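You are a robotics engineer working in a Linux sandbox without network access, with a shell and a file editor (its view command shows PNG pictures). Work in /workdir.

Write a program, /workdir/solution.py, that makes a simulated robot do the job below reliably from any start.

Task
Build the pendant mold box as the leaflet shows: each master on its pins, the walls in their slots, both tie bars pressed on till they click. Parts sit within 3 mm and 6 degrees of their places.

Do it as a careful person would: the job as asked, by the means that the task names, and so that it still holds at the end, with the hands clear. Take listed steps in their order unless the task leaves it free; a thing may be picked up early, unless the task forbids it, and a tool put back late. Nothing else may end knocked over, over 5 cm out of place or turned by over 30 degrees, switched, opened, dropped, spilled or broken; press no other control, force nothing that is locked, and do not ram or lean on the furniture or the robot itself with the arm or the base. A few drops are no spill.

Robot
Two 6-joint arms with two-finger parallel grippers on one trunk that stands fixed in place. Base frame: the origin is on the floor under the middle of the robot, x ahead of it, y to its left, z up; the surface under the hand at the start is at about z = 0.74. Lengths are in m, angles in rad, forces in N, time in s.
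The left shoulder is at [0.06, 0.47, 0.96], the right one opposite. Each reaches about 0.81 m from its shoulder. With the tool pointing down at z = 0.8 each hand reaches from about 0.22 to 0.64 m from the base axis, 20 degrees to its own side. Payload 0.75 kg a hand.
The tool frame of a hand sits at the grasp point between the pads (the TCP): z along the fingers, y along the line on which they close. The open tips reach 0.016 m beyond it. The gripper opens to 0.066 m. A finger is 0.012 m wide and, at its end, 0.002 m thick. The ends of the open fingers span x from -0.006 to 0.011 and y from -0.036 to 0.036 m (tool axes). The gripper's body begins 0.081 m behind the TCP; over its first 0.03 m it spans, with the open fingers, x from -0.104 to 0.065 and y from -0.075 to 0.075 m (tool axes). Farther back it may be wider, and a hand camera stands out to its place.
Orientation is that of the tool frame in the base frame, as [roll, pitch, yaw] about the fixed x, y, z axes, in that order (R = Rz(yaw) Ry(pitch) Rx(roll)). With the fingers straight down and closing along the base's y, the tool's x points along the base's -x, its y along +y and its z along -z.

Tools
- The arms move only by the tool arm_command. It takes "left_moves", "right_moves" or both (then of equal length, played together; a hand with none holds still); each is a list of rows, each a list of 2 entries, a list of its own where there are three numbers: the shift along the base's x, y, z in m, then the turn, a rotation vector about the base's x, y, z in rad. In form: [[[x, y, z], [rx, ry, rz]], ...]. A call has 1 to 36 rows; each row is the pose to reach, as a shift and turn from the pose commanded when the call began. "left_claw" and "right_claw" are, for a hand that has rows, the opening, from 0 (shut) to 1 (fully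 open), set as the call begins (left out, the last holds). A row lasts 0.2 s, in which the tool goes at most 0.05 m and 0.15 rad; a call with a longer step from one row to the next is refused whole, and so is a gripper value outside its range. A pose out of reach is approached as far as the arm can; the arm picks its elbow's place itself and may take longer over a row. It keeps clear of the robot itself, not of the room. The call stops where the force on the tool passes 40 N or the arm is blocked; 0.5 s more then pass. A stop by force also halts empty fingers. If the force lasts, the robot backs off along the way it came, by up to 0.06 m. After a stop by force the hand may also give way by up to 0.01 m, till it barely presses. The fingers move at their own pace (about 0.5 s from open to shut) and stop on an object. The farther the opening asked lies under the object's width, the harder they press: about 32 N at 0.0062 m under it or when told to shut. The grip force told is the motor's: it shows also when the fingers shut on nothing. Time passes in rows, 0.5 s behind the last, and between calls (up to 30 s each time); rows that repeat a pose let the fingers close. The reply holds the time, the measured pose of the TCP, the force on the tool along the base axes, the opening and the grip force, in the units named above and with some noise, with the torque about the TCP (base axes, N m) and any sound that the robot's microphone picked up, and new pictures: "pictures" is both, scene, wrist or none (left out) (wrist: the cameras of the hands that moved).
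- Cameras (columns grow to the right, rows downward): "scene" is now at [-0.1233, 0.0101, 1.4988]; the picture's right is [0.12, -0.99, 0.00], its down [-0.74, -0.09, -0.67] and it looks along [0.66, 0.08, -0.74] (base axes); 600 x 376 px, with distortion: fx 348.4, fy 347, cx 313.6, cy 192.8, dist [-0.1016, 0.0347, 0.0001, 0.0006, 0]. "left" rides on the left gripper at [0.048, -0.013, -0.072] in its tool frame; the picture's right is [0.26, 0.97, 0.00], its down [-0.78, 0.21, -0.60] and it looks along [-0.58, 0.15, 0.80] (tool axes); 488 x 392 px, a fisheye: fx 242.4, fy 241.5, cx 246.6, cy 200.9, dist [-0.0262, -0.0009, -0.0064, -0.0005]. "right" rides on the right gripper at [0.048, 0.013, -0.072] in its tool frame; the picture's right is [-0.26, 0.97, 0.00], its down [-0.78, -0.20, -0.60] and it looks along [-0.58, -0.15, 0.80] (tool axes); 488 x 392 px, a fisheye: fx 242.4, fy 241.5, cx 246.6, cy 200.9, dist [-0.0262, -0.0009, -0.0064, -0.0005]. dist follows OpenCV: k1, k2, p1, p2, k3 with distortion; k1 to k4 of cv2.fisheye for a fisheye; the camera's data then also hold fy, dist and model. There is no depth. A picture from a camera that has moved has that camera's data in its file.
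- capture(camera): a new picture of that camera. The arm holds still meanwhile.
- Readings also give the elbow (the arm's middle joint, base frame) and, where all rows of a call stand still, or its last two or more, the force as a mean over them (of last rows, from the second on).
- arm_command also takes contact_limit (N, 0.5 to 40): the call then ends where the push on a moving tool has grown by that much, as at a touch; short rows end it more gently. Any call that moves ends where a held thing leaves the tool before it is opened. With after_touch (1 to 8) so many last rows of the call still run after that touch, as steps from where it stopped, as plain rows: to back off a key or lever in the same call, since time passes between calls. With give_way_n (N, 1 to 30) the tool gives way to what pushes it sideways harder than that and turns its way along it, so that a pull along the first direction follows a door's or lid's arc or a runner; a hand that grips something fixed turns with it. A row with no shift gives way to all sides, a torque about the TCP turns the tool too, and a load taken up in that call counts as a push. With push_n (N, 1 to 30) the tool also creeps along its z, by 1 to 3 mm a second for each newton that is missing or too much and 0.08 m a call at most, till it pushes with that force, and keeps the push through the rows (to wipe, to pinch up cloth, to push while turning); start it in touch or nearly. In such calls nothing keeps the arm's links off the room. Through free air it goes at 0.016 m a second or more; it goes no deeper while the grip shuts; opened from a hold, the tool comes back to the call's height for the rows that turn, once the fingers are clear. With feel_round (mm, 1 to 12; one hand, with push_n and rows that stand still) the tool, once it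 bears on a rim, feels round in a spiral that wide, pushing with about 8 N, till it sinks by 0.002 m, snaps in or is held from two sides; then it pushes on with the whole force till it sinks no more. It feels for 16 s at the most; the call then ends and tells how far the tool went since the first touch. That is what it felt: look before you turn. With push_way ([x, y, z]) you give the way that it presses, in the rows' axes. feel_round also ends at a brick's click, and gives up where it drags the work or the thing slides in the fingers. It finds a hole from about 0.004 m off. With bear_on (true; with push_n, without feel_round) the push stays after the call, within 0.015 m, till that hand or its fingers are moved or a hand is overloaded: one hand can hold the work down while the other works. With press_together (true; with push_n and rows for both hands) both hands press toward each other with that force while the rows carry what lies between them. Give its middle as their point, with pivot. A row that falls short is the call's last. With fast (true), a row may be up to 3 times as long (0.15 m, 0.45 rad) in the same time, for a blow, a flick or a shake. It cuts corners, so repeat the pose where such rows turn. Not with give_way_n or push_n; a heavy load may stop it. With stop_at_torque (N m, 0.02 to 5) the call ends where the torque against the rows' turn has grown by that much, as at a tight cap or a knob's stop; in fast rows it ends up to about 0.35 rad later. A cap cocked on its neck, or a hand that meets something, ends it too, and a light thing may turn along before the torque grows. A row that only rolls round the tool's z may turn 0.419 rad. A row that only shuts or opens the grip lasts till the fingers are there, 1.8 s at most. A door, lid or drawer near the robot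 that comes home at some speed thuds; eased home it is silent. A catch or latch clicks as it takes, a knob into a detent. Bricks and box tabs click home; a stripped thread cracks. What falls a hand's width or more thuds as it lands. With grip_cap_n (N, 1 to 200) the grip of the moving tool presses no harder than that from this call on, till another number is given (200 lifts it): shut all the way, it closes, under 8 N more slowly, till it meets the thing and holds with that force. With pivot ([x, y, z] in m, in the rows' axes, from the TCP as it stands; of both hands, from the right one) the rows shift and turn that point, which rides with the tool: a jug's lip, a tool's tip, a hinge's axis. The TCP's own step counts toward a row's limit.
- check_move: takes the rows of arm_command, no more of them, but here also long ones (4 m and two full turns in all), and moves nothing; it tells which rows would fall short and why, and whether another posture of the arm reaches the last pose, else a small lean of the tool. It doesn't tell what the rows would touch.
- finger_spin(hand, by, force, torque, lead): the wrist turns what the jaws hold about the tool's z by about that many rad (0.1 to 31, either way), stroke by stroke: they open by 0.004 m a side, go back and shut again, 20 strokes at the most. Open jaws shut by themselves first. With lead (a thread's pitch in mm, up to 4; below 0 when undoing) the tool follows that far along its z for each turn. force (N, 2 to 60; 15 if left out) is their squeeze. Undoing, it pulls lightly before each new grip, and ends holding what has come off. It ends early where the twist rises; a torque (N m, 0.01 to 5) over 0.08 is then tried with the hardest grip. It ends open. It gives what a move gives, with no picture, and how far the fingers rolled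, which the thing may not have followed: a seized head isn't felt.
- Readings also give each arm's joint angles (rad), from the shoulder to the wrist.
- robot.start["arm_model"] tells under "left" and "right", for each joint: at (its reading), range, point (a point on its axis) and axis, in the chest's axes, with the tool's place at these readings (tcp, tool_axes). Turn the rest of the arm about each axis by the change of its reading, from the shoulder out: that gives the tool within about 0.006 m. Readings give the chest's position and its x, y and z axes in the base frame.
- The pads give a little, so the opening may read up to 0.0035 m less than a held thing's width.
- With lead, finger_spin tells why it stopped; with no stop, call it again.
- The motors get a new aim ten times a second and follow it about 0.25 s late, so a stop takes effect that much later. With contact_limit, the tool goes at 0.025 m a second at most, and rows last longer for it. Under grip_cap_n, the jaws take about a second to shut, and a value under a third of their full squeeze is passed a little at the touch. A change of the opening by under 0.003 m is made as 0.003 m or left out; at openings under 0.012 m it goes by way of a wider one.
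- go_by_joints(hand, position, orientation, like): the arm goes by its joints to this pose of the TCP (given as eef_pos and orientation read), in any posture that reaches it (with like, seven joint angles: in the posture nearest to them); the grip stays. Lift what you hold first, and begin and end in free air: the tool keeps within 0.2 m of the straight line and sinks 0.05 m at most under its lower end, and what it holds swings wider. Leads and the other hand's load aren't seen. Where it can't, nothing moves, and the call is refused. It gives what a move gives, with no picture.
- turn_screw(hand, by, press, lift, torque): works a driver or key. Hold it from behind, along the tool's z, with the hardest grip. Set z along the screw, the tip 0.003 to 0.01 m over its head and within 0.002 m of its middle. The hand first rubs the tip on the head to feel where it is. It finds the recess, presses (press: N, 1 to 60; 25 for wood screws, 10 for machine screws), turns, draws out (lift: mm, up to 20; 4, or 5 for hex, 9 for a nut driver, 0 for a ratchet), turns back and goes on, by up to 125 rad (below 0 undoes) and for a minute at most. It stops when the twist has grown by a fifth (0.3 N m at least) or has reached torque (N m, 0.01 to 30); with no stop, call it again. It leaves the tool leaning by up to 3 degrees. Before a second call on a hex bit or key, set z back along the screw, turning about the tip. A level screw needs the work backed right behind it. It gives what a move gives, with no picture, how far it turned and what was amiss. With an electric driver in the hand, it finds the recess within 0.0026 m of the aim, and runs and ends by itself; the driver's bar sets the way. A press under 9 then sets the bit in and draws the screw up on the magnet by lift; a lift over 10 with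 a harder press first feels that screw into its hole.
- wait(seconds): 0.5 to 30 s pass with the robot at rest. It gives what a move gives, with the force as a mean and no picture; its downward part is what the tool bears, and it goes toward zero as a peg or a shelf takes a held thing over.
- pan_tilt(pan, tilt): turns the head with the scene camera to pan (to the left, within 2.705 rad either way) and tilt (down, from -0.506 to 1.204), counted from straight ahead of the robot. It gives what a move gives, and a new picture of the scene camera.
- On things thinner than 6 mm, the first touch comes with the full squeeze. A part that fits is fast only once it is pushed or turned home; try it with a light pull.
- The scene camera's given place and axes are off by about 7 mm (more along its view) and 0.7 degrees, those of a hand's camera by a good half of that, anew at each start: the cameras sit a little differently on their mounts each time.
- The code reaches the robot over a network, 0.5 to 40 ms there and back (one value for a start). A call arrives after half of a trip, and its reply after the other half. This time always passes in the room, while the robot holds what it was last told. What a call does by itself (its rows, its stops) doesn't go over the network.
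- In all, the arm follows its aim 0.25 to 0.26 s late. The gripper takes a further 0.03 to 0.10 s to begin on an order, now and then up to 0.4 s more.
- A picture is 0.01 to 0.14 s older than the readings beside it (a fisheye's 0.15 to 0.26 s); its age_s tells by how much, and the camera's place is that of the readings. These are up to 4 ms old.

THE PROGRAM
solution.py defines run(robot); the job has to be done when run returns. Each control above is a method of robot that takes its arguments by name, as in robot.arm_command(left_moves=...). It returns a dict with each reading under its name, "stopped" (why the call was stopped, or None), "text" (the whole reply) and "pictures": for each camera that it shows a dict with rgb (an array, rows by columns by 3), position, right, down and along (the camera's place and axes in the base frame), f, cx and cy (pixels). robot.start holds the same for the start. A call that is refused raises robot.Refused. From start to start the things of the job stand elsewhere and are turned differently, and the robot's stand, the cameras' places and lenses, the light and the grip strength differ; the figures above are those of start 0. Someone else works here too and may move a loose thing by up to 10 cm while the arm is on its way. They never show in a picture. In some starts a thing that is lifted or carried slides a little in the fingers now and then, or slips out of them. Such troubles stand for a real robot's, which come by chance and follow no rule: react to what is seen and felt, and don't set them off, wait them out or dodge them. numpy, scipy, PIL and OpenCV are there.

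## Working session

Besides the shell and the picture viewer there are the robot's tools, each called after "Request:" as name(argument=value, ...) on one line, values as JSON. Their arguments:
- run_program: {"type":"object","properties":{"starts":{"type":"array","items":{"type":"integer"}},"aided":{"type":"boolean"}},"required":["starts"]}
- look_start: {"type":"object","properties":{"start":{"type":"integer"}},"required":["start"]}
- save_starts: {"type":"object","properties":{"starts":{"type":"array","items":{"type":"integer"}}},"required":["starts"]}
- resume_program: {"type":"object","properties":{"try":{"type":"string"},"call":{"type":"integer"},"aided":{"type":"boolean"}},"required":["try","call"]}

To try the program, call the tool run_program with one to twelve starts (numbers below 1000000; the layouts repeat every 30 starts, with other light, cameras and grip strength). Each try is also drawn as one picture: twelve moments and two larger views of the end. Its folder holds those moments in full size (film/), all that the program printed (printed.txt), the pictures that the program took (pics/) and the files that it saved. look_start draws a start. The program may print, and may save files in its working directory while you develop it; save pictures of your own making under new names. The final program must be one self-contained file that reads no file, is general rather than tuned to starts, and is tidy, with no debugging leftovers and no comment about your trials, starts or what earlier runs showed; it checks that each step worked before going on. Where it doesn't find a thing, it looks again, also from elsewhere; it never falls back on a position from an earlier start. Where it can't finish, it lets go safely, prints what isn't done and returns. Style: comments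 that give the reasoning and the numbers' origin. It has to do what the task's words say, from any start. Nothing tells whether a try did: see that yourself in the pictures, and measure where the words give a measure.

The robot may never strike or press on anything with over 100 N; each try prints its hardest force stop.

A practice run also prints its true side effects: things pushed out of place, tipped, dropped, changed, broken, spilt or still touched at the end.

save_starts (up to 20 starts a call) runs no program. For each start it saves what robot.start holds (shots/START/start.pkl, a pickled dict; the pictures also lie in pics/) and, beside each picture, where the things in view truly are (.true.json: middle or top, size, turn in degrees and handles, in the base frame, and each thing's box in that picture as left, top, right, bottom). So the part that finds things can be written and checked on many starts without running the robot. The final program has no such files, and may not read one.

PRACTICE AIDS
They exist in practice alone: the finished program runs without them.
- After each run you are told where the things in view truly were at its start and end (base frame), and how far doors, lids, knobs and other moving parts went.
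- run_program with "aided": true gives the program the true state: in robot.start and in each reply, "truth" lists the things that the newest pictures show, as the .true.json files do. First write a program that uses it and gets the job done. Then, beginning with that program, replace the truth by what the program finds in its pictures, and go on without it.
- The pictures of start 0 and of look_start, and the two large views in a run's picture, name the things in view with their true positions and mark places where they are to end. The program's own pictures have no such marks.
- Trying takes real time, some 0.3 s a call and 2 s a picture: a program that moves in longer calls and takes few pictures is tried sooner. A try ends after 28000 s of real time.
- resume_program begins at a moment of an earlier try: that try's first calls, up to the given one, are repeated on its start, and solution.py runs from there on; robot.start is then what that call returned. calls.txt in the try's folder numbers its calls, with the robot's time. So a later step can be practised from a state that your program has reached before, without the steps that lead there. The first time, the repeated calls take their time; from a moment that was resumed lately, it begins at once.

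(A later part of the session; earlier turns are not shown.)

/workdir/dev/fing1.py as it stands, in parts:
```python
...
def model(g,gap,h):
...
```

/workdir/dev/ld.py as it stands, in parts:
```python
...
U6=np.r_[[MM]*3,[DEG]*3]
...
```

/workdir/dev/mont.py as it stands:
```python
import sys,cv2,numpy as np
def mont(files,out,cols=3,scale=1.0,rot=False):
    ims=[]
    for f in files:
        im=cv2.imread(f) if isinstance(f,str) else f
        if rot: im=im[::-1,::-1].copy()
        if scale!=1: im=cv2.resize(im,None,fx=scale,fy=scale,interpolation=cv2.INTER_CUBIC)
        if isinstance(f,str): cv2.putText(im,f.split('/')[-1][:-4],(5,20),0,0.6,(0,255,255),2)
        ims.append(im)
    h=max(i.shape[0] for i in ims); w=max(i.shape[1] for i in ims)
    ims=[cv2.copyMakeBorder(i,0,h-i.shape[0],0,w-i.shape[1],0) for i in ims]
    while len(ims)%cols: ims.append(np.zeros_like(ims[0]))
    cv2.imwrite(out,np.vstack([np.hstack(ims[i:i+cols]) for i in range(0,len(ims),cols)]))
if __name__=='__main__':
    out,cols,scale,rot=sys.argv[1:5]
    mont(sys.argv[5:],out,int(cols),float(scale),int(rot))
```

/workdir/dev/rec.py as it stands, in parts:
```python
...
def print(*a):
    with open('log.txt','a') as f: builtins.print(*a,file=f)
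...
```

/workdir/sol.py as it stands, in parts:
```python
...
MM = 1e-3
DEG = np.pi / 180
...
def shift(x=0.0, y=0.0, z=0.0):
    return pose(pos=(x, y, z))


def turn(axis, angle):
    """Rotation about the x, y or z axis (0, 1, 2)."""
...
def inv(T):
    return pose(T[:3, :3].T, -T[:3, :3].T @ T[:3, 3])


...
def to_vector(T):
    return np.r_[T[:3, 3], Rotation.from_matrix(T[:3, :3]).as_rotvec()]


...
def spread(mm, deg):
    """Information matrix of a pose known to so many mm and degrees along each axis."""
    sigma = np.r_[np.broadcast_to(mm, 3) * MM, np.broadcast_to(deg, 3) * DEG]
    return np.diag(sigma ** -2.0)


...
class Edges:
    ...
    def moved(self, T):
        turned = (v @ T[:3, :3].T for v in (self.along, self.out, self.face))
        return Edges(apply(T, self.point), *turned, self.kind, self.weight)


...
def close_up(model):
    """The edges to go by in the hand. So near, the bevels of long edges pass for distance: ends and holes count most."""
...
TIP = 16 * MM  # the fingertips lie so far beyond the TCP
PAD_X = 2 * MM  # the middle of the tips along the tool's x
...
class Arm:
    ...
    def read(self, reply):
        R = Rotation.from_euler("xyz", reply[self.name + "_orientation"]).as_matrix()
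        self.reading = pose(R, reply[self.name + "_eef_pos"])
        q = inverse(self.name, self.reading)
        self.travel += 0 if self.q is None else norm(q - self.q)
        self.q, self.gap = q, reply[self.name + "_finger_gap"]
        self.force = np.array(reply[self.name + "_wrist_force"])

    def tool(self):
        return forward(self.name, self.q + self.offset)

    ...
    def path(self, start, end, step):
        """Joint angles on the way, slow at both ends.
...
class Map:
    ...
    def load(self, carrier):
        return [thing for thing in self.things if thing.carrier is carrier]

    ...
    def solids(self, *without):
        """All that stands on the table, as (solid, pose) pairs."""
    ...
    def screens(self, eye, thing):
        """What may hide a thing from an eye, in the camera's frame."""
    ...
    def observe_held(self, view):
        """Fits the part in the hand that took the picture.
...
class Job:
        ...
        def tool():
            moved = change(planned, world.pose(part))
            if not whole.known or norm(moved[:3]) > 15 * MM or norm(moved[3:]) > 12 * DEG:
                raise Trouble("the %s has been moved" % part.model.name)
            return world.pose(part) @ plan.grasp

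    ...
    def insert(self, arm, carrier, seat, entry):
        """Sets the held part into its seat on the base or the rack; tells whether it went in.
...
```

Request:
run_program(starts=[0,4,6,12,13,21])

```text
start 0: the program ran to its end; ended at 1104 s after 552 calls; force stops 0; side effects: none; picture: runs/025_start0/film.png
truly, at the start (base frame, m): mold box base middle [0.521, 0.095, 0.776], turned 18.0 degrees; heart master middle [0.318, -0.134, 0.746], turned 96.0 degrees; flower master middle [0.368, -0.248, 0.746], turned 166.0 degrees; teardrop master middle [0.463, -0.062, 0.746], turned -5.0 degrees; disc master middle [0.391, -0.11, 0.746], turned 73.0 degrees; long mold wall middle [0.351, 0.287, 0.77], turned -92.0 degrees; short mold wall middle [0.401, 0.286, 0.77], turned -92.0 degrees; long mold wall middle [0.451, 0.284, 0.77], turned -92.0 degrees; short mold wall middle [0.501, 0.283, 0.77], turned -92.0 degrees; tie bar middle [0.298, 0.062, 0.747], turned -47.0 degrees; tie bar middle [0.566, -0.168, 0.747], turned 97.0 degrees; wall rack middle [0.426, 0.285, 0.749], turned -92.0 degrees
truly, at the end (base frame, m): mold box base middle [0.488, 0.116, 0.776], turned 16.0 degrees; heart master middle [0.45, 0.13, 0.762], turned 16.0 degrees; flower master middle [0.513, 0.148, 0.762], turned 16.0 degrees; teardrop master middle [0.463, 0.085, 0.762], turned 16.0 degrees; disc master middle [0.526, 0.102, 0.762], turned 15.0 degrees; long mold wall middle [0.504, 0.063, 0.778], turned -164.0 degrees; short mold wall middle [0.56, 0.137, 0.778], turned 106.0 degrees; long mold wall middle [0.473, 0.169, 0.778], turned 16.0 degrees; short mold wall middle [0.416, 0.095, 0.778], turned -74.0 degrees; tie bar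 middle [0.413, 0.095, 0.808], turned -164.0 degrees; tie bar middle [0.563, 0.138, 0.808], turned -164.0 degrees; wall rack middle [0.427, 0.285, 0.749], turned -92.0 degrees
END placed 10 latched 2 calls 552 looks 140 real 1176s cpu 197s

start 4: the program ran to its end; ended at 952 s after 479 calls; force stops 0; side effects: none; picture: runs/025_start4/film.png
truly, at the start (base frame, m): mold box base middle [0.571, 0.047, 0.776], turned 15.0 degrees; heart master middle [0.415, -0.137, 0.746], turned 175.0 degrees; flower master middle [0.319, -0.01, 0.745], turned -92.0 degrees; teardrop master middle [0.393, -0.054, 0.746], turned -19.0 degrees; disc master middle [0.538, -0.198, 0.746], turned 89.0 degrees; long mold wall middle [0.336, 0.239, 0.77], turned -73.0 degrees; short mold wall middle [0.384, 0.254, 0.77], turned -73.0 degrees; long mold wall middle [0.431, 0.269, 0.77], turned -73.0 degrees; short mold wall middle [0.479, 0.284, 0.77], turned -73.0 degrees; tie bar middle [0.362, 0.074, 0.747], turned -88.0 degrees; tie bar middle [0.644, -0.182, 0.747], turned -157.0 degrees; wall rack middle [0.407, 0.261, 0.749], turned -73.0 degrees
truly, at the end (base frame, m): mold box base middle [0.471, 0.106, 0.776], turned 11.0 degrees; heart master middle [0.434, 0.122, 0.762], turned 11.0 degrees; flower master middle [0.499, 0.136, 0.762], turned -168.0 degrees; teardrop master middle [0.443, 0.076, 0.762], turned 12.0 degrees; disc master middle [0.509, 0.089, 0.762], turned 11.0 degrees; long mold wall middle [0.461, 0.16, 0.778], turned 12.0 degrees; short mold wall middle [0.398, 0.091, 0.778], turned -79.0 degrees; long mold wall middle [0.483, 0.052, 0.778], turned -169.0 degrees; short mold wall middle [0.545, 0.121, 0.778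], turned 102.0 degrees; tie bar middle [0.395, 0.09, 0.808], turned -168.0 degrees; tie bar middle [0.548, 0.121, 0.808], turned -168.0 degrees; wall rack middle [0.405, 0.261, 0.749], turned -73.0 degrees
END placed 10 latched 2 calls 479 looks 125 real 1090s cpu 175s

start 6: the program ran to its end; ended at 1000 s after 520 calls; force stops 0; side effects: none; picture: runs/025_start6/film.png
truly, at the start (base frame, m): mold box base middle [0.484, 0.067, 0.776], turned 73.0 degrees; heart master middle [0.499, -0.242, 0.746], turned 143.0 degrees; flower master middle [0.521, -0.127, 0.745], turned 58.0 degrees; teardrop master middle [0.277, -0.283, 0.746], turned -8.0 degrees; disc master middle [0.319, -0.21, 0.746], turned -113.0 degrees; long mold wall middle [0.262, 0.266, 0.77], turned -76.0 degrees; short mold wall middle [0.311, 0.278, 0.77], turned -76.0 degrees; long mold wall middle [0.359, 0.29, 0.77], turned -76.0 degrees; short mold wall middle [0.408, 0.302, 0.77], turned -76.0 degrees; tie bar middle [0.269, 0.068, 0.747], turned 94.0 degrees; tie bar middle [0.325, -0.081, 0.747], turned -177.0 degrees; wall rack middle [0.335, 0.284, 0.749], turned -76.0 degrees
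truly, at the end (base frame, m): mold box base middle [0.457, 0.104, 0.776], turned 78.0 degrees; heart master middle [0.428, 0.077, 0.762], turned 78.0 degrees; flower master middle [0.44, 0.141, 0.762], turned 78.0 degrees; teardrop master middle [0.473, 0.067, 0.762], turned 78.0 degrees; disc master middle [0.487, 0.132, 0.762], turned -102.0 degrees; long mold wall middle [0.403, 0.116, 0.778], turned 78.0 degrees; short mold wall middle [0.472, 0.178, 0.778], turned 169.0 degrees; long mold wall middle [0.511, 0.093, 0.778], turned 78.0 degrees; short mold wall middle [0.441, 0.031, 0.778], turned -11.0 degrees; tie bar middle [0.472, 0.181, 0.808], turned 78.0 degrees; tie bar middle [0.441, 0.028, 0.808], turned -102.0 degrees; wall rack middle [0.332, 0.284, 0.749], turned -76.0 degrees
END placed 10 latched 2 calls 520 looks 141 real 1054s cpu 166s

start 12: the program ran to its end; ended at 910 s after 469 calls; force stops 0; side effects: none; picture: runs/025_start12/film.png
truly, at the start (base frame, m): mold box base middle [0.423, 0.103, 0.776], turned -111.0 degrees; heart master middle [0.422, -0.236, 0.746], turned -112.0 degrees; flower master middle [0.503, -0.201, 0.746], turned -35.0 degrees; teardrop master middle [0.344, -0.102, 0.746], turned 96.0 degrees; disc master middle [0.421, -0.156, 0.746], turned -102.0 degrees; long mold wall middle [0.302, 0.336, 0.77], turned -98.0 degrees; short mold wall middle [0.351, 0.329, 0.77], turned -98.0 degrees; long mold wall middle [0.401, 0.322, 0.77], turned -98.0 degrees; short mold wall middle [0.45, 0.315, 0.77], turned -98.0 degrees; tie bar middle [0.572, -0.13, 0.747], turned -76.0 degrees; tie bar middle [0.461, -0.061, 0.747], turned 89.0 degrees; wall rack middle [0.376, 0.325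, 0.749], turned -98.0 degrees; pendant mold box leaflet middle [0.679, 0.161, 0.873], turned -94.0 degrees
truly, at the end (base frame, m): mold box base middle [0.423, 0.103, 0.776], turned -111.0 degrees; heart master middle [0.456, 0.125, 0.762], turned -111.0 degrees; flower master middle [0.433, 0.064, 0.762], turned -111.0 degrees; teardrop master middle [0.413, 0.142, 0.762], turned -111.0 degrees; disc master middle [0.388, 0.081, 0.762], turned 70.0 degrees; long mold wall middle [0.371, 0.122, 0.778], turned -111.0 degrees; short mold wall middle [0.45, 0.172, 0.778], turned 159.0 degrees; long mold wall middle [0.474, 0.082, 0.778], turned 69.0 degrees; short mold wall middle [0.395, 0.033, 0.778], turned -21.0 degrees; tie bar middle [0.451, 0.175, 0.808], turned 69.0 degrees; tie bar middle [0.394, 0.03, 0.808], turned 69.0 degrees; wall rack middle [0.374, 0.326, 0.749], turned -98.0 degrees
END placed 10 latched 2 calls 469 looks 121 real 1006s cpu 141s

start 13: the program ran to its end; ended at 947 s after 519 calls; force stops 0; side effects: none; picture: runs/025_start13/film.png
truly, at the start (base frame, m): mold box base middle [0.528, 0.101, 0.776], turned 67.0 degrees; heart master middle [0.294, 0.016, 0.746], turned 103.0 degrees; flower master middle [0.583, -0.146, 0.745], turned 141.0 degrees; teardrop master middle [0.306, -0.089, 0.746], turned 23.0 degrees; disc master middle [0.366, 0.025, 0.746], turned 103.0 degrees; long mold wall middle [0.303, 0.322, 0.77], turned -96.0 degrees; short mold wall middle [0.353, 0.317, 0.77], turned -96.0 degrees; long mold wall middle [0.403, 0.312, 0.77], turned -96.0 degrees; short mold wall middle [0.452, 0.306, 0.77], turned -96.0 degrees; tie bar middle [0.578, -0.074, 0.747], turned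 101.0 degrees; tie bar middle [0.374, -0.208, 0.747], turned 104.0 degrees; wall rack middle [0.378, 0.314, 0.749], turned -96.0 degrees
truly, at the end (base frame, m): mold box base middle [0.484, 0.128, 0.776], turned 87.0 degrees; heart master middle [0.459, 0.096, 0.762], turned 87.0 degrees; flower master middle [0.462, 0.162, 0.762], turned -93.0 degrees; teardrop master middle [0.505, 0.093, 0.762], turned 87.0 degrees; disc master middle [0.51, 0.159, 0.762], turned 87.0 degrees; long mold wall middle [0.429, 0.131, 0.778], turned -93.0 degrees; short mold wall middle [0.489, 0.203, 0.778], turned 177.0 degrees; long mold wall middle [0.538, 0.124, 0.778], turned 87.0 degrees; short mold wall middle [0.48, 0.052, 0.778], turned 177.0 degrees; tie bar middle [0.488, 0.206, 0.808], turned 87.0 degrees; tie bar middle [0.48, 0.05, 0.808], turned -93.0 degrees; wall rack middle [0.375, 0.315, 0.749], turned -96.0 degrees
END placed 10 latched 2 calls 519 looks 135 real 1010s cpu 151s

start 21: the program ran to its end; ended at 963 s after 476 calls; force stops 0; side effects: none; picture: runs/025_start21/film.png
truly, at the start (base frame, m): mold box base middle [0.424, 0.131, 0.776], turned 175.0 degrees; heart master middle [0.336, -0.078, 0.746], turned 133.0 degrees; flower master middle [0.246, -0.108, 0.746], turned 27.0 degrees; teardrop master middle [0.271, 0.084, 0.746], turned -5.0 degrees; disc master middle [0.504, -0.158, 0.746], turned 130.0 degrees; long mold wall middle [0.382, 0.332, 0.77], turned -86.0 degrees; short mold wall middle [0.431, 0.336, 0.77], turned -86.0 degrees; long mold wall middle [0.481, 0.339, 0.77], turned -86.0 degrees; short mold wall middle [0.531, 0.343, 0.77], turned -86.0 degrees; tie bar middle [0.431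, -0.196, 0.747], turned -16.0 degrees; tie bar middle [0.316, -0.226, 0.747], turned -77.0 degrees; wall rack middle [0.456, 0.337, 0.749], turned -86.0 degrees; pendant mold box leaflet middle [0.753, 0.125, 0.873], turned -101.0 degrees
truly, at the end (base frame, m): mold box base middle [0.424, 0.131, 0.776], turned 175.0 degrees; heart master middle [0.456, 0.105, 0.762], turned 174.0 degrees; flower master middle [0.389, 0.111, 0.762], turned 175.0 degrees; teardrop master middle [0.46, 0.151, 0.762], turned 175.0 degrees; disc master middle [0.394, 0.158, 0.762], turned -5.0 degrees; long mold wall middle [0.429, 0.186, 0.778], turned -5.0 degrees; short mold wall middle [0.499, 0.124, 0.778], turned -95.0 degrees; long mold wall middle [0.42, 0.076, 0.778], turned -5.0 degrees; short mold wall middle [0.35, 0.137, 0.778], turned -95.0 degrees; tie bar middle [0.502, 0.124, 0.808], turned -5.0 degrees; tie bar middle [0.347, 0.138, 0.808], turned 175.0 degrees; wall rack middle [0.453, 0.337, 0.749], turned -86.0 degrees
END placed 10 latched 2 calls 476 looks 127 real 1083s cpu 178s
```

```bash
cd /workdir; cat > dev/ev.sh <<'E'
#!/bin/sh
for d in "$@"; do echo == $d; grep -E "^(DROP|STRAY|HUNTED|SALVAGE|HANDOVER|TROUBLE|DRAW|DELIVER|Not done)|left the tool|sits False" $d/log.txt | grep -v "arm was stopped on its way" | cut -c1-${W:-110}; done
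E
chmod +x dev/ev.sh; dev/ev.sh runs/025_*
```

```text
== runs/025_start0
   [61] stopped in row 10 (left hand): the held thing left the tool; the commanded pose is now the measured on
STRAY L19 6s flower master [509. 146. 754.] rpy[ 0. -1. 17.] 
HUNTED L20 flower master [507. 146. 757.] rpy[ 0. -1. 16.] True
SALVAGE[69] left flower master at [0.507 0.146] merit 1.0 lean 0 width 33
DROP[394] L100 tie bar [408.  90. 816.] rpy[  0.  -0. -74.]
STRAY L102 22s fallen tie bar [394.  92. 764.] rpy[ -8.  -8. 107.] 
STRAY L103 20s tie bar [407.  92. 802.] rpy[  1.  -1. 107.] 
HUNTED L104 tie bar [406.  91. 803.] rpy[ -0.  -0. 106.] True
SALVAGE[409] left tie bar at [0.406 0.091] merit 2.0 lean 0 width 22
   [478] stopped in row 7 (right hand): the held thing left the tool; the commanded pose is now the measured o
   [490] stopped in row 9 (right hand): the held thing left the tool; the commanded pose is now the measured o
== runs/025_start12
   [60] stopped in row 9 (right hand): the held thing left the tool; the commanded pose is now the measured on
TROUBLE[285] the short wall has swung in the fingers
DELIVER[287] left short wall
TROUBLE[366] the tie bar has been moved
DROP[422] L110 tie bar [330. -40. 860.] rpy[1. 0. 0.]
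== runs/025_start13
TROUBLE[18] the disc master has been moved
   [87] stopped in row 9 (left hand): the held thing left the tool; the commanded pose is now the measured one
DROP[159] L46 teardrop master [501.  89. 773.] rpy[ 0.  0. 86.]
DELIVER[163] left teardrop master
   [184] stopped in row 4 (left hand): the held thing left the tool; the commanded pose is now the measured on
TROUBLE[184] the teardrop master was stopped on its way in
STRAY L55 6s teardrop master [507.  90. 754.] rpy[-1. -0. 86.] 
HUNTED L56 teardrop master [505.  89. 756.] rpy[-1. -1. 87.] True
SALVAGE[192] left teardrop master at [0.505 0.089] merit 0.9 lean 9 width 29
DROP[474] L124 tie bar [366.  -6. 861.] rpy[0. 0. 1.]
== runs/025_start21
DROP[126] L37 teardrop master [415. 128. 851.] rpy[ -1.   0. 101.]
STRAY L39 8s teardrop master [419. 127. 760.] rpy[ 18.   5. 101.] 
HUNTED L40 teardrop master [416. 127. 763.] rpy[ 18.   5. 100.] True
SALVAGE[135] left teardrop master at [0.416 0.127] merit 1.3 lean 18 width 29
DROP[318] L88 tie bar [344. 126. 872.] rpy[  1.  -0. -88.]
STRAY L90 21s fallen tie bar [332. 126. 826.] rpy[-23.   0.  92.] 
STRAY L91 22s tie bar [343. 123. 807.] rpy[ 1.  1. 93.] 
HUNTED L92 tie bar [345. 127. 811.] rpy[ 0. -0. 92.] True
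SALVAGE[332] left tie bar at [0.345 0.127] merit 2.0 lean 0 width 22
DROP[401] L111 tie bar [339. -21. 746.] rpy[ -0.  -0. 135.]
DELIVER[405] right tie bar
   [427] stopped in row 9 (left hand): the held thing left the tool; the commanded pose is now the measured on
== runs/025_start4
DROP[24] L8 tie bar [388.  97. 852.] rpy[ 1.  1. 16.]
DROP[152] L42 disc master [342. -43. 771.] rpy[ 1. -0. 15.]
TROUBLE[357] the short wall has swung in the fingers
DELIVER[359] left short wall
DROP[432] L114 tie bar [347. -43. 859.] rpy[-2.  0. 77.]
== runs/025_start6
TROUBLE[315] the short wall has swung in the fingers
DELIVER[317] left short wall
DROP[397] L109 tie bar [442.  20. 824.] rpy[  0.   0. 167.]
STRAY L111 22s tie bar [445.  22. 799.] rpy[  0.   0. 167.] 
HUNTED L112 tie bar [442.  22. 801.] rpy[  0.  -0. 167.] True
SALVAGE[408] left tie bar at [0.442 0.022] merit 1.9 lean 9 width 22
DROP[439] L120 tie bar [340. -74. 856.] rpy[-0.  0. 98.]
```

```bash
cd /workdir && for s in 0 12 13 21; do echo == $s; grep -B3 -A2 "left the tool" runs/025_start$s/log.txt | cut -c1-150; done
```

```text
== 0
  L16[57] l 0.1s seen:fl,he,te,ti | held flowe sh0.90 d[ 0.3  0.1  1.  -0.5  0.5  0.2]
INSERT[57] left flower master
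  L17[60] l 0.3s seen:ba,fl,ra | held flowe sh0.88 d[-0.   0.1 -0.  -0.  -0.   0. ] | base sh0.98 m4 d[-1.4  1.   2.1  0.2  0.5  0.1]
   [61] stopped in row 10 (left hand): the held thing left the tool; the commanded pose is now the measured one | S
TROUBLE[61] the left arm was stopped on its way
  L18[65] l 0.8s seen:ba,ra | 
--
PICK[468] right tie bar at [ 0.558 -0.173] merit 8.7 lean 9 width 22
  L120[471] r 0.0s seen:ti | 
  L121[473] r 0.1s seen:ti | 
   [478] stopped in row 7 (right hand): the held thing left the tool; the commanded pose is now the measured one | S
TROUBLE[478] the right arm was stopped on its way
  L122[482] r 3.1s seen:ti | found tie b sh0.98 m3 d[-0.2  0.4 -1.2 -0.5 -0.7 -0.1]
PICK[482] right tie bar at [ 0.547 -0.174] merit 8.8 lean 9 width 22
  L123[484] r 0.0s seen:ti | 
  L124[487] r 0.4s seen:ti | 
   [490] stopped in row 9 (right hand): the held thing left the tool; the commanded pose is now the measured one | S
TROUBLE[490] the right arm was stopped on its way
  L125[494] r 2.5s seen:ti | found tie b sh0.99 m3 d[-0.  -0.1 -1.1  1.1 -0.1 -0. ]
== 12
PICK[51] right heart master at [ 0.428 -0.243] merit 9.5 lean 0 width 38
  L16[54] r 0.1s seen:di,he,te,ti,ti | 
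  L17[57] r 0.1s seen:he,te,ti,ti | 
   [60] stopped in row 9 (right hand): the held thing left the tool; the commanded pose is now the measured one | S
TROUBLE[60] the right arm was stopped on its way
  L18[64] r 1.8s seen:di,he,te,ti,ti | found heart sh0.88 m0 d[-0.  -0.1 -0.2  0.5 -0.3  0. ]
== 13
PICK[79] left heart master at [0.292 0.014] merit 3.8 lean 9 width 32
  L24[81] l 0.1s seen:di,he,te | 
  L25[83] l 0.2s seen:di,he | 
   [87] stopped in row 9 (left hand): the held thing left the tool; the commanded pose is now the measured one | S
TROUBLE[87] the left arm was stopped on its way
  L26[91] l 0.9s seen:ba,di,he,te | found heart sh0.92 m3 d[-0.3  0.1 -3.8  0.7  0.8  0. ]
--
  hover[181] [ 0.4 -0.8 11.8 -0.3 -0.4 -0.1] lag0.0 F[ 1. -1. -1.] gap27.0
  down[182] [ 0.8 -1.7  8.6 -0.4 -0.4 -0.1] lag0.0 F[0. 1. 1.] gap27.0
  down[183] [-0.2  0.   5.   0.1  0.2  0. ] lag2.1 F[-2.  3.  2.] gap27.0
   [184] stopped in row 4 (left hand): the held thing left the tool; the commanded pose is now the measured one | S
TROUBLE[184] the teardrop master was stopped on its way in
  L54[188] l 0.7s seen:ba,ti | 
== 21
PICK[416] left tie bar at [ 0.341 -0.02 ] merit 3.6 lean 0 width 22
  L115[421] l 0.7s seen:ba,ti | 
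  L116[423] l 0.1s seen:ti | 
   [427] stopped in row 9 (left hand): the held thing left the tool; the commanded pose is now the measured one | S
TROUBLE[427] the left arm was stopped on its way
  L117[431] l 2.1s seen:ba,ti | found tie b sh0.99 m4 d[ 0.3  0.  -1.7  0.2  0.5  0. ]
```

```bash
cd /workdir && for s in 12 4 6; do echo == $s; grep -B8 -A8 "TROUBLE.*swung" runs/025_start$s/log.txt | cut -c1-170; done
```

```text
== 12
  L78[278] l 0.6s seen:ba,sh,ti | held short sh0.80/0.90 d[-0.9 -0.1  0.   0.   1.7 -0. ] | base sh0.87 m2 d[ 0.3 -0.   0.6 -0.2 -0.4  0.1]
  down[279] [-1.4  0.7 36.3 -0.4 -1.5 -0. ] lag0.0 F[-2.  2.  7.] gap3.9
  down[280] [-1.9  1.1 34.3 -0.4 -1.5 -0.1] lag2.3 F[-3.  4.  6.] gap3.9
  down[281] [-3.3  2.1 26.9 -0.3 -1.5 -0. ] lag4.6 F[-2.  2.  4.] gap3.9
  down[282] [-3.1  1.7 24.7 -0.2 -1.4 -0.1] lag4.5 F[-6.  8. 11.] gap3.9
  down[283] [-2.8  1.8 24.2 -0.3 -1.3  0.1] lag6.8 F[-5.  6. 16.] gap3.9
  borne[283] [-2.8  1.8 24.2 -0.3 -1.3  0.1] lag6.8 F[-5.  6. 16.] gap3.9
  L79[285] l 2.9s seen:ba,sh,ti | held short sh0.67/0.65/0.54/0.71/0.89/0.53/0.57/0.58 d[-9.7 -0.3 -1.4  0.4 14.8 -0.1] | base sh0.89 m2 d[ 0.4  0.1  0.3 -0.1 -0.5 -0. ]
TROUBLE[285] the short wall has swung in the fingers
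DELIVER[287] left short wall
  L80[288] l 0.8s seen:ba,sh,ti | held short sh0.83/0.91 d[-0. -0. -0. -0.  0. -0.] | base sh0.87 m2 d[ 0.1  0.1  0.6 -0.1 -0.5 -0. ]
INSERT[288] left short wall
  L81[292] l 0.8s seen:ba,sh,ti | held short sh0.82/0.88 d[-0.  0. -0. -0.  0.  0.] | base sh0.86 m9 d[ 0.5 -1.2 -0.3  0.6 -0.7 -0. ]
  L82[294] l 0.4s seen:ba,sh,ti | held short sh0.78/0.90 d[-1.6 -0.1  0.2  0.   3.1  0. ] | base sh0.88 m8 d[-0.7 -0.9 -0.1  0.5 -0.4  0.1]
  L83[298] l 0.4s seen:ba,sh,ti | held short sh0.87 d[-0. -0.  0.  0.  0.  0.] | base sh0.84 m7 d[ 0.7  1.  -0.3  0.7 -0.5  0.2]
  hover[298] [ 0.2  0.3 47.7  0.2  0.1 -0.1] lag0.0 F[ 2. -3. -1.] gap3.9
  down[299] [-0.6  1.3 41.3  0.4  0.2 -0.2] lag0.0 F[-1.  2.  1.] gap3.9
== 4
  L94[350] l 3.5s seen:ba,sh | held short sh0.76/0.83/0.74/0.85/0.80/0.51/0.54/0.52 d[ 0. -0.  0.  0.  0.  0.] | base sh0.74 m0 d[ 0.1  0.1 -0.3  0.1 -0.   0.1]
  down[351] [ 1.8 -1.6 36.7 -0.3 -0.4 -0. ] lag0.0 F[-1.  2.  7.] gap4.0
  down[352] [ 1.5  0.2 30.5 -0.1 -0.1  0.2] lag2.3 F[-0.  1.  6.] gap4.0
  down[353] [ 1.   2.  23.   0.2  0.   0.1] lag3.4 F[-1.  4.  6.] gap4.0
  down[354] [ 1.7  1.6 21.9  0.  -0.2  0.1] lag3.2 F[-3.  6. 14.] gap4.0
  down[355] [ 2.   1.5 21.4 -0.1 -0.2  0.2] lag5.5 F[-4.  7. 19.] gap4.0
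  borne[355] [ 2.   1.5 21.4 -0.1 -0.2  0.2] lag5.5 F[-4.  7. 19.] gap4.0
  L95[357] l 3.2s seen:ba,sh | held short sh0.25/0.75/0.53/0.59/0.90/0.57/0.63/0.55 d[-8.4 -0.3 -0.   0.3 18.2  0.1] | base sh0.76 m1 d[ 0.1  0.2  0.7  0.  -0.1 -0.3]
TROUBLE[357] the short wall has swung in the fingers
DELIVER[359] left short wall
  L96[360] l 0.4s seen:ba,sh | held short sh0.86 d[ 0.1 -0.   0.1 -0.  -0.  -0. ] | base sh0.80 m0 d[-0.5  0.  -0.6  0.1 -0.  -0.1]
INSERT[360] left short wall
  L97[363] l 0.8s seen:ba,sh | held short sh0.84/0.86 d[-0.  0. -0. -0.  0.  0.] | base sh0.76 m6 d[ 2.8 -0.1 -0.4 -1.  -0.2  0.2]
  L98[365] l 0.5s seen:ba,sh,ti | held short sh0.83/0.84 d[ 0.  0.  0. -0.  0.  0.] | base sh0.75 m4 d[-0.8  1.8 -0.6 -0.1  0.   0.1]
  L99[367] l 0.5s seen:ba,sh,ti | held short sh0.80/0.88 d[-0.  0. -0.  0.  0.  0.] | base sh0.74 m2 d[-0.4  0.1  0.2 -0.1 -0.1 -0.4]
  hover[367] [ 0.3  0.4 48.8  0.2 -0.   0.1] lag0.0 F[ 1. -1. -0.] gap4.0
  down[368] [-0.7  0.2 42.6 -0.1 -0.1 -0.1] lag0.0 F[-1.  1. -0.] gap4.0
== 6
  L88[308] l 0.5s seen:ba,sh | held short sh0.87 d[ 0.1 -0.   0.  -0.   0.   0. ] | base sh0.86 m1 d[ 0.2  0.1  0.3  0.2 -0.  -0.1]
  hover[308] [-0.1 -2.5 49.8 -0.2 -0.3  0.1] lag0.0 F[-1.  2. -0.] gap4.1
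  down[309] [ 4.2 -3.2 49.4 -0.8 -0.9 -0.1] lag0.0 F[-0.  0.  5.] gap4.1
  down[310] [ 1.8  0.1 46.9 -0.  -0.3 -0. ] lag2.3 F[-1.  2.  4.] gap4.1
  down[311] [ 1.8 -1.  42.6 -0.4 -0.3  0.1] lag4.6 F[-2.  1.  5.] gap4.1
  down[312] [ 1.2 -0.2 39.9  0.  -0.  -0. ] lag5.2 F[-3.  2.  4.] gap4.1
  L89[313] l 3.7s seen:ba,sh | held short sh0.52/0.67/0.60/0.83/0.87/0.53/0.60/0.60 d[-9.1 -0.3 -1.3  0.3 12.3 -0.2] | base sh0.84 m0 d[ 0.  -0.   0.1  0.1  0.  -0.1]
  L90[315] l 0.4s seen:ba,sh | held short sh0.89 d[ 0.   0.1  0.   0.  -0.   0. ] | base sh0.85 m0 d[-0.1 -0.  -0.2 -0.  -0.1  0.1]
TROUBLE[315] the short wall has swung in the fingers
DELIVER[317] left short wall
  L91[318] l 0.4s seen:ba,sh | held short sh0.92 d[ 0.1  0.   0.  -0.   0.   0. ] | base sh0.86 m2 d[ 0.2 -1.1 -0.6 -0.2  0.2  0. ]
INSERT[318] left short wall
  L92[322] l 0.2s seen:ba,sh | held short sh0.92 d[ 0.1 -0.   0.  -0.   0.  -0. ] | base sh0.88 m4 d[-0.1  3.1 -1.  -0.3 -0.5  0.3]
  L93[324] l 0.4s seen:ba,sh | held short sh0.89 d[ 0.1 -0.   0.  -0.   0.  -0. ] | base sh0.86 m4 d[-0.9 -1.3 -0.6 -0.4 -0.   0.1]
  L94[329] l 0.4s seen:ba,sh | held short sh0.87 d[ 0. -0.  0. -0.  0. -0.] | base sh0.84 m3 d[ 1.5  1.1 -0.6 -0.  -0.3 -0. ]
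  hover[329] [ 1.1 -1.4 48.7 -0.3 -0.1 -0.1] lag0.0 F[ 2. -2. -0.] gap4.1
  down[330] [-0.1 -0.1 43.5 -0.   0.1 -0. ] lag0.0 F[-1.  1.  0.] gap4.1
```

```bash
cd /workdir && for r in 020 021 022 023 025; do echo $r swung $(cat runs/${r}_*/log.txt | grep -c "TROUBLE.*swung") $(for d in runs/${r}_*; do awk '/^INSERT/{if(n&&(k=="lo"||k=="sh"))printf "%s%d ",k,n;k=substr($3,1,2);n=0}/^  hover/{n++}' $d/log.txt; done | tr ' ' '\n' | sort | uniq -c | awk '{printf "%s:%s ",$2,$1}'); done; python dev/mont.py /tmp/m.png 3 0.55 0 runs/025_start4/look09{3,4,5}.jpg runs/025_start12/look07{7,8,9}.jpg
```

```text
020 swung 0 lo1:10 lo2:5 lo3:1 lo8:1 sh1:10 sh2:2
021 swung 0 lo1:19 lo2:1 lo3:2 sh1:17 sh2:4 sh5:1
022 swung 0 lo1:2
023 swung 2 lo1:7 lo2:2 sh1:4
025 swung 3 lo1:10 lo2:1 lo3:1 sh1:12 sh2:3
```

View /tmp/m.png

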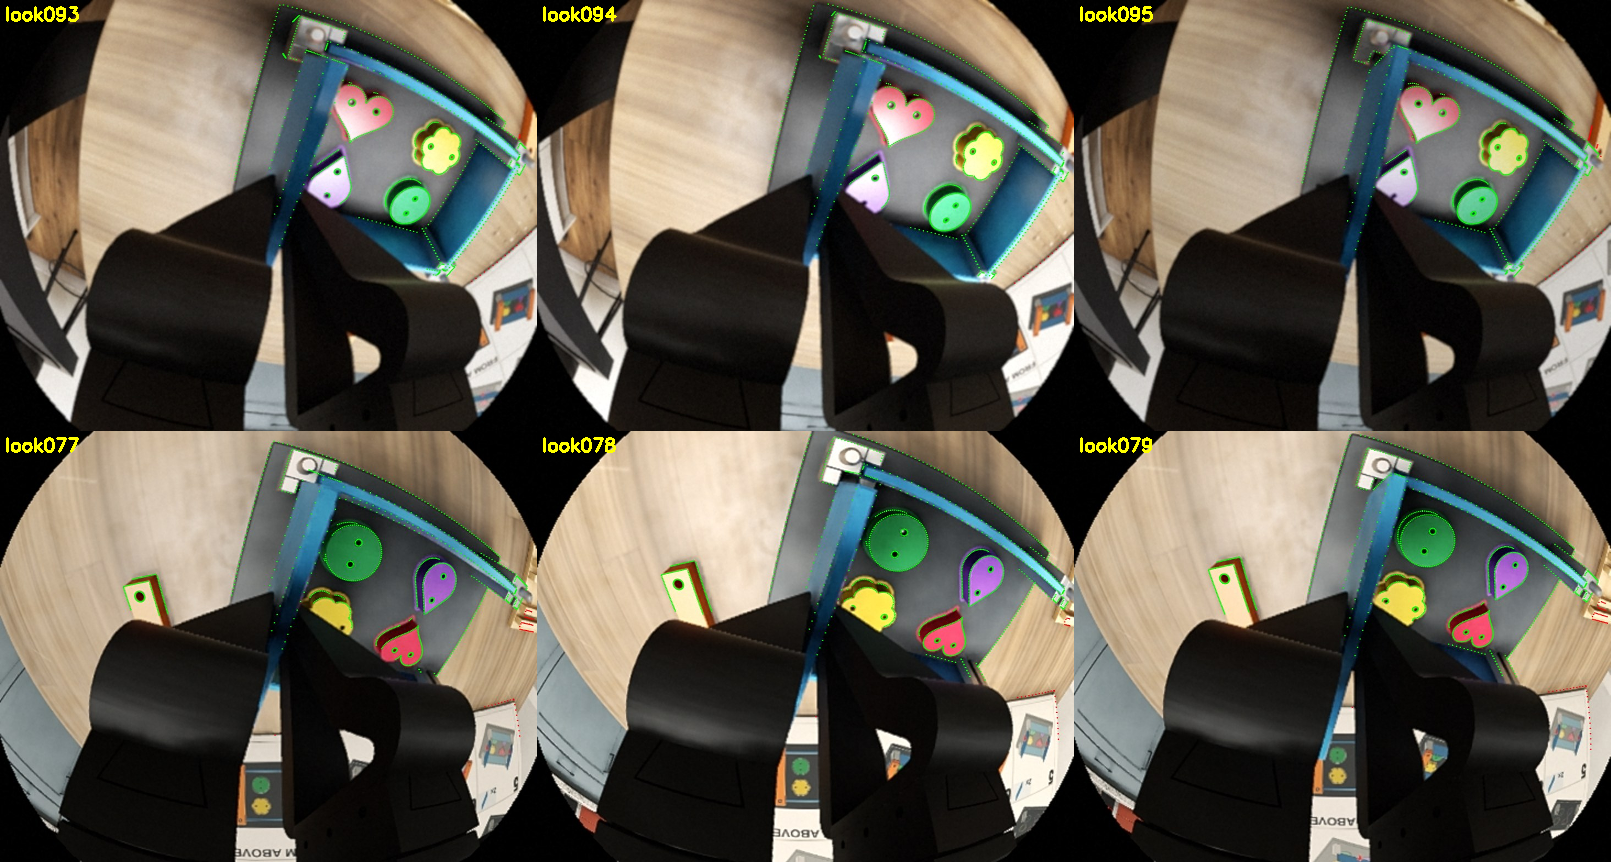

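```bash
cd /workdir && cat dev/ld.py | head -30; cat > dev/t45.py <<'E'
import sys,re,glob;sys.path.insert(0,'.');sys.path.insert(0,'dev')
import sol
from ld import *
FITS=[]
_l=sol.locate
def locate(*a,**k):
    f=_l(*a,**k);FITS.append((a[1],f));return f
sol.locate=locate
for d in sys.argv[1:]:
    L=open(d+'/log.txt').read().split('\n')
    for i,l in enumerate(L):
        m=re.match(r'  L(\d+)\[.*held (long|short)',l)
        if m and L[i-1].startswith('  down'):
            nxt=[x for x in L[i+1:i+14] if x.startswith('  borne') or x.startswith('  L')][0]
            h=float(nxt.split('] [')[1].split()[2]) if nxt.startswith('  borne') else None
            w,eye,view=load(d,int(m[1]));FITS.clear();w.observe_held(view)
            s=[(f.share+f.plain)/2 for _,f in FITS[:2]];sw=[to_vector(inv(T)@f.T)[5]/DEG for T,f in FITS[:2]]
            print(d[5:],m[1],m[2],'OK ' if h is not None and h<8 else 'abort' if h is None else 'JAM',np.round(s,2),np.round(sw,1))
E
python dev/t45.py runs/025_* runs/023_* 2>&1 | sort -k4,4 | cut -c1-90
```

```text
import sys,pickle,time;sys.path.insert(0,'/workdir');sys.path.insert(0,'/workdir/dev')
import sol
from sol import *
from mont import mont
np.set_printoptions(linewidth=200,suppress=True)
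U6=np.r_[[MM]*3,[DEG]*3]
MODELS={m.name:m for m in [*vars(sol).values(),*sol.FALLEN.values()] if isinstance(m,Model)}
class Un(pickle.Unpickler):
    def persistent_load(s,k): return None if k=='robot' else MODELS[k]
def load(run,n):
    """map, view as they were right after capture"""
    m,eye,P=Un(open('/workdir/runs/%s/look%03d.pkl'%(run,n),'rb')).load()
    if len(m.things[0].slots)==3:
        keep=np.r_[np.arange(18),np.concatenate([18+6*k+np.array([0,1,5]) for k in range(13)])]
        x=np.zeros(96);x[keep]=m.x;Pn=np.zeros((96,96));Pn[np.ix_(keep,keep)]=m.P;m.x,m.P=x,Pn
        for k,t in enumerate(m.things): t.slots=18+6*k+np.arange(6);x[t.slots[2]]=t.model.rest
    for t in m.things:
        if not hasattr(t,'kind'): t.kind,t.askew,t.spot=t.model,False,None
    m.left.offset,m.right.offset,m.head.offset=m.x[:6],m.x[6:12],m.x[12:18]
    for a in (m.left,m.right):
        if not hasattr(a,'leeway'): a.leeway=spread(1,1)
    rgb=cv2.imdecode(P.rgb,1);R=P.pose
    d=dict(rgb=rgb,f=P.focal[0],fy=P.focal[1],cx=P.centre[0],cy=P.centre[1],dist=P.dist,model='fisheye' if P.fisheye else 'x',right=R[:3,0],down=R[:3,1],along=R[:3,2],position=R[:3,3])
    return m,View(d,eye)
def overlay(m,view,sc=2):
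    P=view.picture;im=cv2.resize(P.rgb[...,::-1],None,fx=sc,fy=sc,interpolation=cv2.INTER_CUBIC)
    for t in [t for t in m.loose() if t.known]+([view.eye.held] if view.eye.held else []):
        e,s=m.shape(t)
        if not len(e): continue
        T=inv(view.eye.camera())@m.pose(t);e=visible_edges(P,T,e,s,m.screens(view.eye,t))
               ~~~~^^^^^^^^^^^^^
               ~~~~^^^^^^^^^^^^^^^^^^^^^^^^^^^^^^^^^^^^^^^^^^^^^^
    m,eye,P=Un(open('/workdir/runs/%s/look%03d.pkl'%(run,n),'rb')).load()
    w,eye,view=load(d,int(m[1]));FITS.clear();w.observe_held(view)
  File "/workdir/dev/ld.py", line 12, in load
  File "/workdir/dev/t45.py", line 16, in <module>
FileNotFoundError: [Errno 2] No such file or directory: '/workdir/runs/runs/025_start0/loo
Traceback (most recent call last):
```

```bash
cd /workdir && sed -i 's/load(d,int/load(d[5:],int/' dev/t45.py && python dev/t45.py runs/025_* runs/023_* 2>&1 | sort -k4,4 | cut -c1-90
```

```text
    ^^^^^^^^^^
    w,eye,view=load(d[5:],int(m[1]));FITS.clear();w.observe_held(view)
  File "/workdir/dev/t45.py", line 16, in <module>
Traceback (most recent call last):
ValueError: not enough values to unpack (expected 3, got 2)
```

```bash
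cd /workdir && sed -i 's/w,eye,view=load/w,view=load/' dev/t45.py && python dev/t45.py runs/025_* runs/023_* 2>&1 | sort -k4,4 | cut -c1-90
```

```text
023_start9 57 long JAM [0.7 0.7] [-0.  -0.2]
025_start12 78 short JAM [0.8 0.9] [0.1 1.7]
025_start4 94 short JAM [0.76 0.83] [0.  1.2]
023_start11 112 short OK  [0.9] [-0.]
023_start11 119 short OK  [0.94] [0.]
023_start11 78 long OK  [0.94] [0.]
023_start11 93 long OK  [0.98] [-0.]
023_start16 64 long OK  [0.88] [0.]
023_start16 72 long OK  [0.94] [0.]
023_start2 107 short OK  [0.93] [0.]
023_start2 85 long OK  [0.81 0.8 ] [0.  0.1]
023_start2 93 long OK  [0.86] [0.1]
023_start9 126 short OK  [0.94] [-0.]
023_start9 65 long OK  [0.92] [-0.]
023_start9 92 long OK  [0.9] [-0.]
025_start0 69 long OK  [0.93] [-0.]
025_start0 77 long OK  [0.82 0.83] [0.  0.3]
025_start0 86 short OK  [0.94] [-0.]
025_start0 94 short OK  [0.91] [0.]
025_start12 60 long OK  [0.94] [0.]
025_start12 68 long OK  [0.84 0.84] [-0.  -0.1]
025_start12 84 short OK  [0.88] [0.]
025_start12 94 short OK  [0.9] [-0.]
025_start13 105 short OK  [0.92] [-0.]
025_start13 76 long OK  [0.98] [-0.]
025_start13 89 long OK  [0.95] [-0.]
025_start13 97 short OK  [0.92] [0.1]
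025_start21 60 long OK  [0.94] [-0.]
025_start21 68 long OK  [0.87] [-0.]
025_start21 76 short OK  [0.88] [-0.]
025_start21 84 short OK  [0.83 0.89] [ 0. -0.]
025_start4 100 short OK  [0.8  0.88] [0. 2.]
025_start4 67 long OK  [0.87] [0.]
025_start4 75 long OK  [0.94] [0.]
025_start4 83 short OK  [0.86] [-0.]
025_start6 104 short OK  [0.8  0.83] [-0.  -0.1]
025_start6 68 long OK  [0.84 0.86] [-0.  -0.2]
025_start6 76 long OK  [0.98] [0.]
025_start6 95 short OK  [0.93] [-0.]
025_start4 91 short abort [0.59 0.79] [-0.  -2.9]
025_start6 89 short abort [0.52 0.67] [0.1 2.2]
```

```bash
cd /workdir && cat > dev/t46.py <<'E'
import sys,re,glob;sys.path.insert(0,'.');sys.path.insert(0,'dev')
from ld import *
for d in sys.argv[1:]:
    L=open(d+'/log.txt').read().split('\n')
    for i,l in enumerate(L):
        m=re.match(r'  L(\d+)\[.*held (long|short)',l)
        if m and L[i-1].startswith('  down'):
            nxt=[x for x in L[i+1:i+14] if x.startswith('  borne') or x.startswith('  L')][0]
            h=float(nxt.split('] [')[1].split()[2]) if nxt.startswith('  borne') else None
            tag='OK ' if h is not None and h<8 else 'abort' if h is None else 'JAM'
            w,view=load(d[5:],int(m[1]));arm=view.eye;part=arm.held
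            down = -arm.tool()[2]
            pads = shift(PAD_X, 0, TIP - 13 * MM) @ turn(1, np.arctan2(down[0], down[2])) @ turn(0, np.pi / 2)
            scr=w.screens(arm,part);out=[]
            for sw,lee in((0,arm.leeway),(-5,spread([1,.5,.3],[.3,.3,2])),(5,spread([1,.5,.3],[.3,.3,2]))):
                seat=turn(2,sw*DEG)@inv(pads)@part.seat;T=inv(arm.mount)@pads
                f=locate(view.picture,T,np.linalg.inv(lee),close_up(part.model).moved(seat),[(part.model.solids[0], seat)],scr)
                v=to_vector(inv(T)@f.T)/U6;out.append('%.2f(%4.1f %4.1f %4.1f)'%((f.share+f.plain)/2,v[0],v[1],v[5]+sw))
            print(tag,d[7:],m[1],m[2][0],*out,'h',L[i-1].split('] [')[1].split()[2])
E
python dev/t46.py runs/025_* runs/023_* 2>&1 | sort | cut -c1-110
```

```text
JAM 3_start9 57 l 0.70(-0.0 -0.0 -0.0) 0.78( 0.6  0.2 -5.6) 0.73(-0.3 -0.1  2.3) h 40.3
JAM 5_start12 78 s 0.80( 0.3  0.0  0.1) 0.73( 1.0  0.1 -3.0) 0.87( 0.1 -0.0  2.6) h 39.4
JAM 5_start4 94 s 0.76( 0.1 -0.0  0.0) 0.74( 0.5  0.0 -3.1) 0.84(-0.2 -0.1  2.3) h 39.8
OK  3_start11 112 s 0.90(-0.0 -0.0 -0.0) 0.86( 0.1  0.1 -3.2) 0.81(-0.0 -0.1  3.4) h 4.5
OK  3_start11 119 s 0.94( 0.0 -0.0  0.0) 0.95( 0.4  0.1 -0.6) 0.94(-0.2 -0.1  0.5) h 38.4
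OK  3_start11 78 l 0.94(-0.0  0.0  0.0) 0.87(-0.6  0.1 -3.9) 0.89( 0.6 -0.1  2.8) h 38.6
OK  3_start11 93 l 0.98(-0.0  0.0 -0.0) 1.00( 0.0  0.1 -2.2) 0.95( 0.0 -0.0  2.7) h 39.5
OK  3_start16 64 l 0.88( 0.0  0.0  0.0) 0.92( 0.1  0.1 -0.3) 0.88(-0.0 -0.0  0.4) h 38.6
OK  3_start16 72 l 0.94( 0.1 -0.0  0.0) 0.88( 0.2  0.1 -1.8) 0.86( 0.1 -0.1  2.7) h 37.5
OK  3_start2 107 s 0.93( 0.0 -0.0  0.0) 0.91(-0.3  0.1 -3.6) 0.87(-0.1 -0.1  2.1) h 39.
OK  3_start2 85 l 0.80( 0.0  0.0  0.0) 0.65(-0.1  0.1 -2.4) 0.63(-0.7 -0.0 -0.9) h 40.2
OK  3_start2 93 l 0.86( 0.2 -0.0  0.0) 0.74( 0.6  0.0 -1.6) 0.88( 0.0 -0.1  2.0) h 37.7
OK  3_start9 126 s 0.94( 0.0  0.0 -0.0) 0.87( 0.2  0.2 -3.4) 0.94(-0.1 -0.1  0.3) h 39.4
OK  3_start9 65 l 0.92( 0.0 -0.0 -0.0) 0.92( 0.3 -0.1 -0.5) 0.92( 0.0 -0.2  0.0) h 37.2
OK  3_start9 92 l 0.90(-0.0  0.0 -0.0) 0.91( 0.1  0.0 -0.2) 0.89(-0.1 -0.0  0.2) h 37.6
OK  5_start0 69 l 0.93(-0.0 -0.0 -0.0) 0.92( 0.1  0.0 -0.4) 0.94(-0.1 -0.1  0.1) h 40.3
OK  5_start0 77 l 0.82( 0.0 -0.0  0.0) 0.82( 0.6  0.1 -2.1) 0.87(-0.1 -0.0  0.7) h 40.2
OK  5_start0 86 s 0.94( 0.0 -0.0 -0.0) 0.81(-0.2  0.0 -2.4) 0.75(-0.6 -0.1 -1.4) h 38.
OK  5_start0 94 s 0.89( 0.0 -0.0  0.0) 0.92( 0.5  0.1 -2.0) 0.89(-0.1 -0.0  0.7) h 36.5
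OK  5_start12 60 l 0.94(-0.0 -0.0  0.0) 0.81(-0.1  0.1 -2.6) 0.79(-0.8 -0.1 -1.1) h 38.9
OK  5_start12 68 l 0.84( 0.0 -0.0 -0.0) 0.72( 0.2  0.1 -3.1) 0.84(-0.0 -0.0  0.1) h 38.8
OK  5_start12 84 s 0.88( 0.0 -0.0 -0.0) 0.79(-0.7 -0.0 -4.4) 0.91( 0.6 -0.1  2.8) h 39.6
OK  5_start12 94 s 0.90( 0.0 -0.0 -0.0) 0.91( 0.1  0.1 -0.3) 0.86(-0.1 -0.1  0.3) h 38.3
OK  5_start13 105 s 0.92( 0.0 -0.0 -0.0) 0.92( 0.4 -0.1 -0.9) 0.92( 0.1 -0.2 -0.1) h 37.8
OK  5_start13 76 l 0.98(-0.0 -0.0 -0.0) 0.98( 0.1  0.0 -0.4) 0.96(-0.2 -0.1  0.5) h 38.1
OK  5_start13 89 l 0.95(-0.0 -0.0 -0.0) 0.95( 0.4  0.1 -0.8) 0.93(-0.4 -0.2  0.8) h 37.6
OK  5_start13 97 s 0.93( 0.2  0.1  0.1) 0.90( 0.3  0.2 -0.1) 0.92( 0.1  0.1  0.6) h 39.
OK  5_start21 60 l 0.94( 0.0 -0.0 -0.0) 0.95(-0.3  0.0 -2.2) 0.88(-1.0  0.0  2.1) h 39.5
OK  5_start21 68 l 0.87(-0.0  0.0 -0.0) 0.86(-0.0  0.0 -1.9) 0.88( 1.1 -0.1  1.8) h 38.1
OK  5_start21 76 s 0.89(-0.1  0.0 -0.0) 0.81( 0.5  0.1 -3.0) 0.85(-0.3 -0.0  1.0) h 40.2
OK  5_start21 84 s 0.83( 0.0 -0.0  0.0) 0.88( 2.4  0.0 -3.0) 0.82( 1.6 -0.1  2.8) h 40.1
OK  5_start4 100 s 0.80(-0.1  0.0  0.0) 0.74(-0.9  0.1 -3.4) 0.87( 0.6 -0.2  3.2) h 37.9
OK  5_start4 67 l 0.87( 0.0  0.0  0.0) 0.87(-0.0  0.1  0.1) 0.89(-0.2  0.0  0.6) h 39.2
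OK  5_start4 75 l 0.94(-0.0 -0.0  0.0) 0.84( 0.1  0.0 -2.1) 0.92(-0.1 -0.1  2.5) h 36.2
OK  5_start4 83 s 0.86( 0.0  0.0 -0.0) 0.69(-0.1  0.2 -2.4) 0.62(-0.9  0.1 -0.6) h 37.7
OK  5_start6 104 s 0.81(-0.0  0.0 -0.0) 0.76( 0.5  0.1 -1.9) 0.86( 1.9 -0.0  2.9) h 38.5
OK  5_start6 68 l 0.84( 0.0  0.0 -0.0) 0.84( 0.2  0.1 -0.6) 0.86( 0.0  0.1 -0.0) h 39.
OK  5_start6 76 l 0.97( 0.2 -0.0 -0.0) 0.91( 1.3 -0.0 -3.8) 0.92( 1.6 -0.1  3.7) h 37.
OK  5_start6 95 s 0.93(-0.1  0.0  0.0) 0.85(-0.8  0.1 -2.8) 0.82( 0.1  0.0  3.7) h 37.7
abort 5_start4 91 s 0.54(-0.1  0.0  0.0) 0.69(-0.3  0.0 -5.1) 0.79(-1.1 -0.1  2.8) h 39.9
abort 5_start6 89 s 0.53( 0.3  0.0  0.0) 0.75( 1.9  0.1 -1.0) 0.83(-0.3 -0.0  7.5) h 39.9
```

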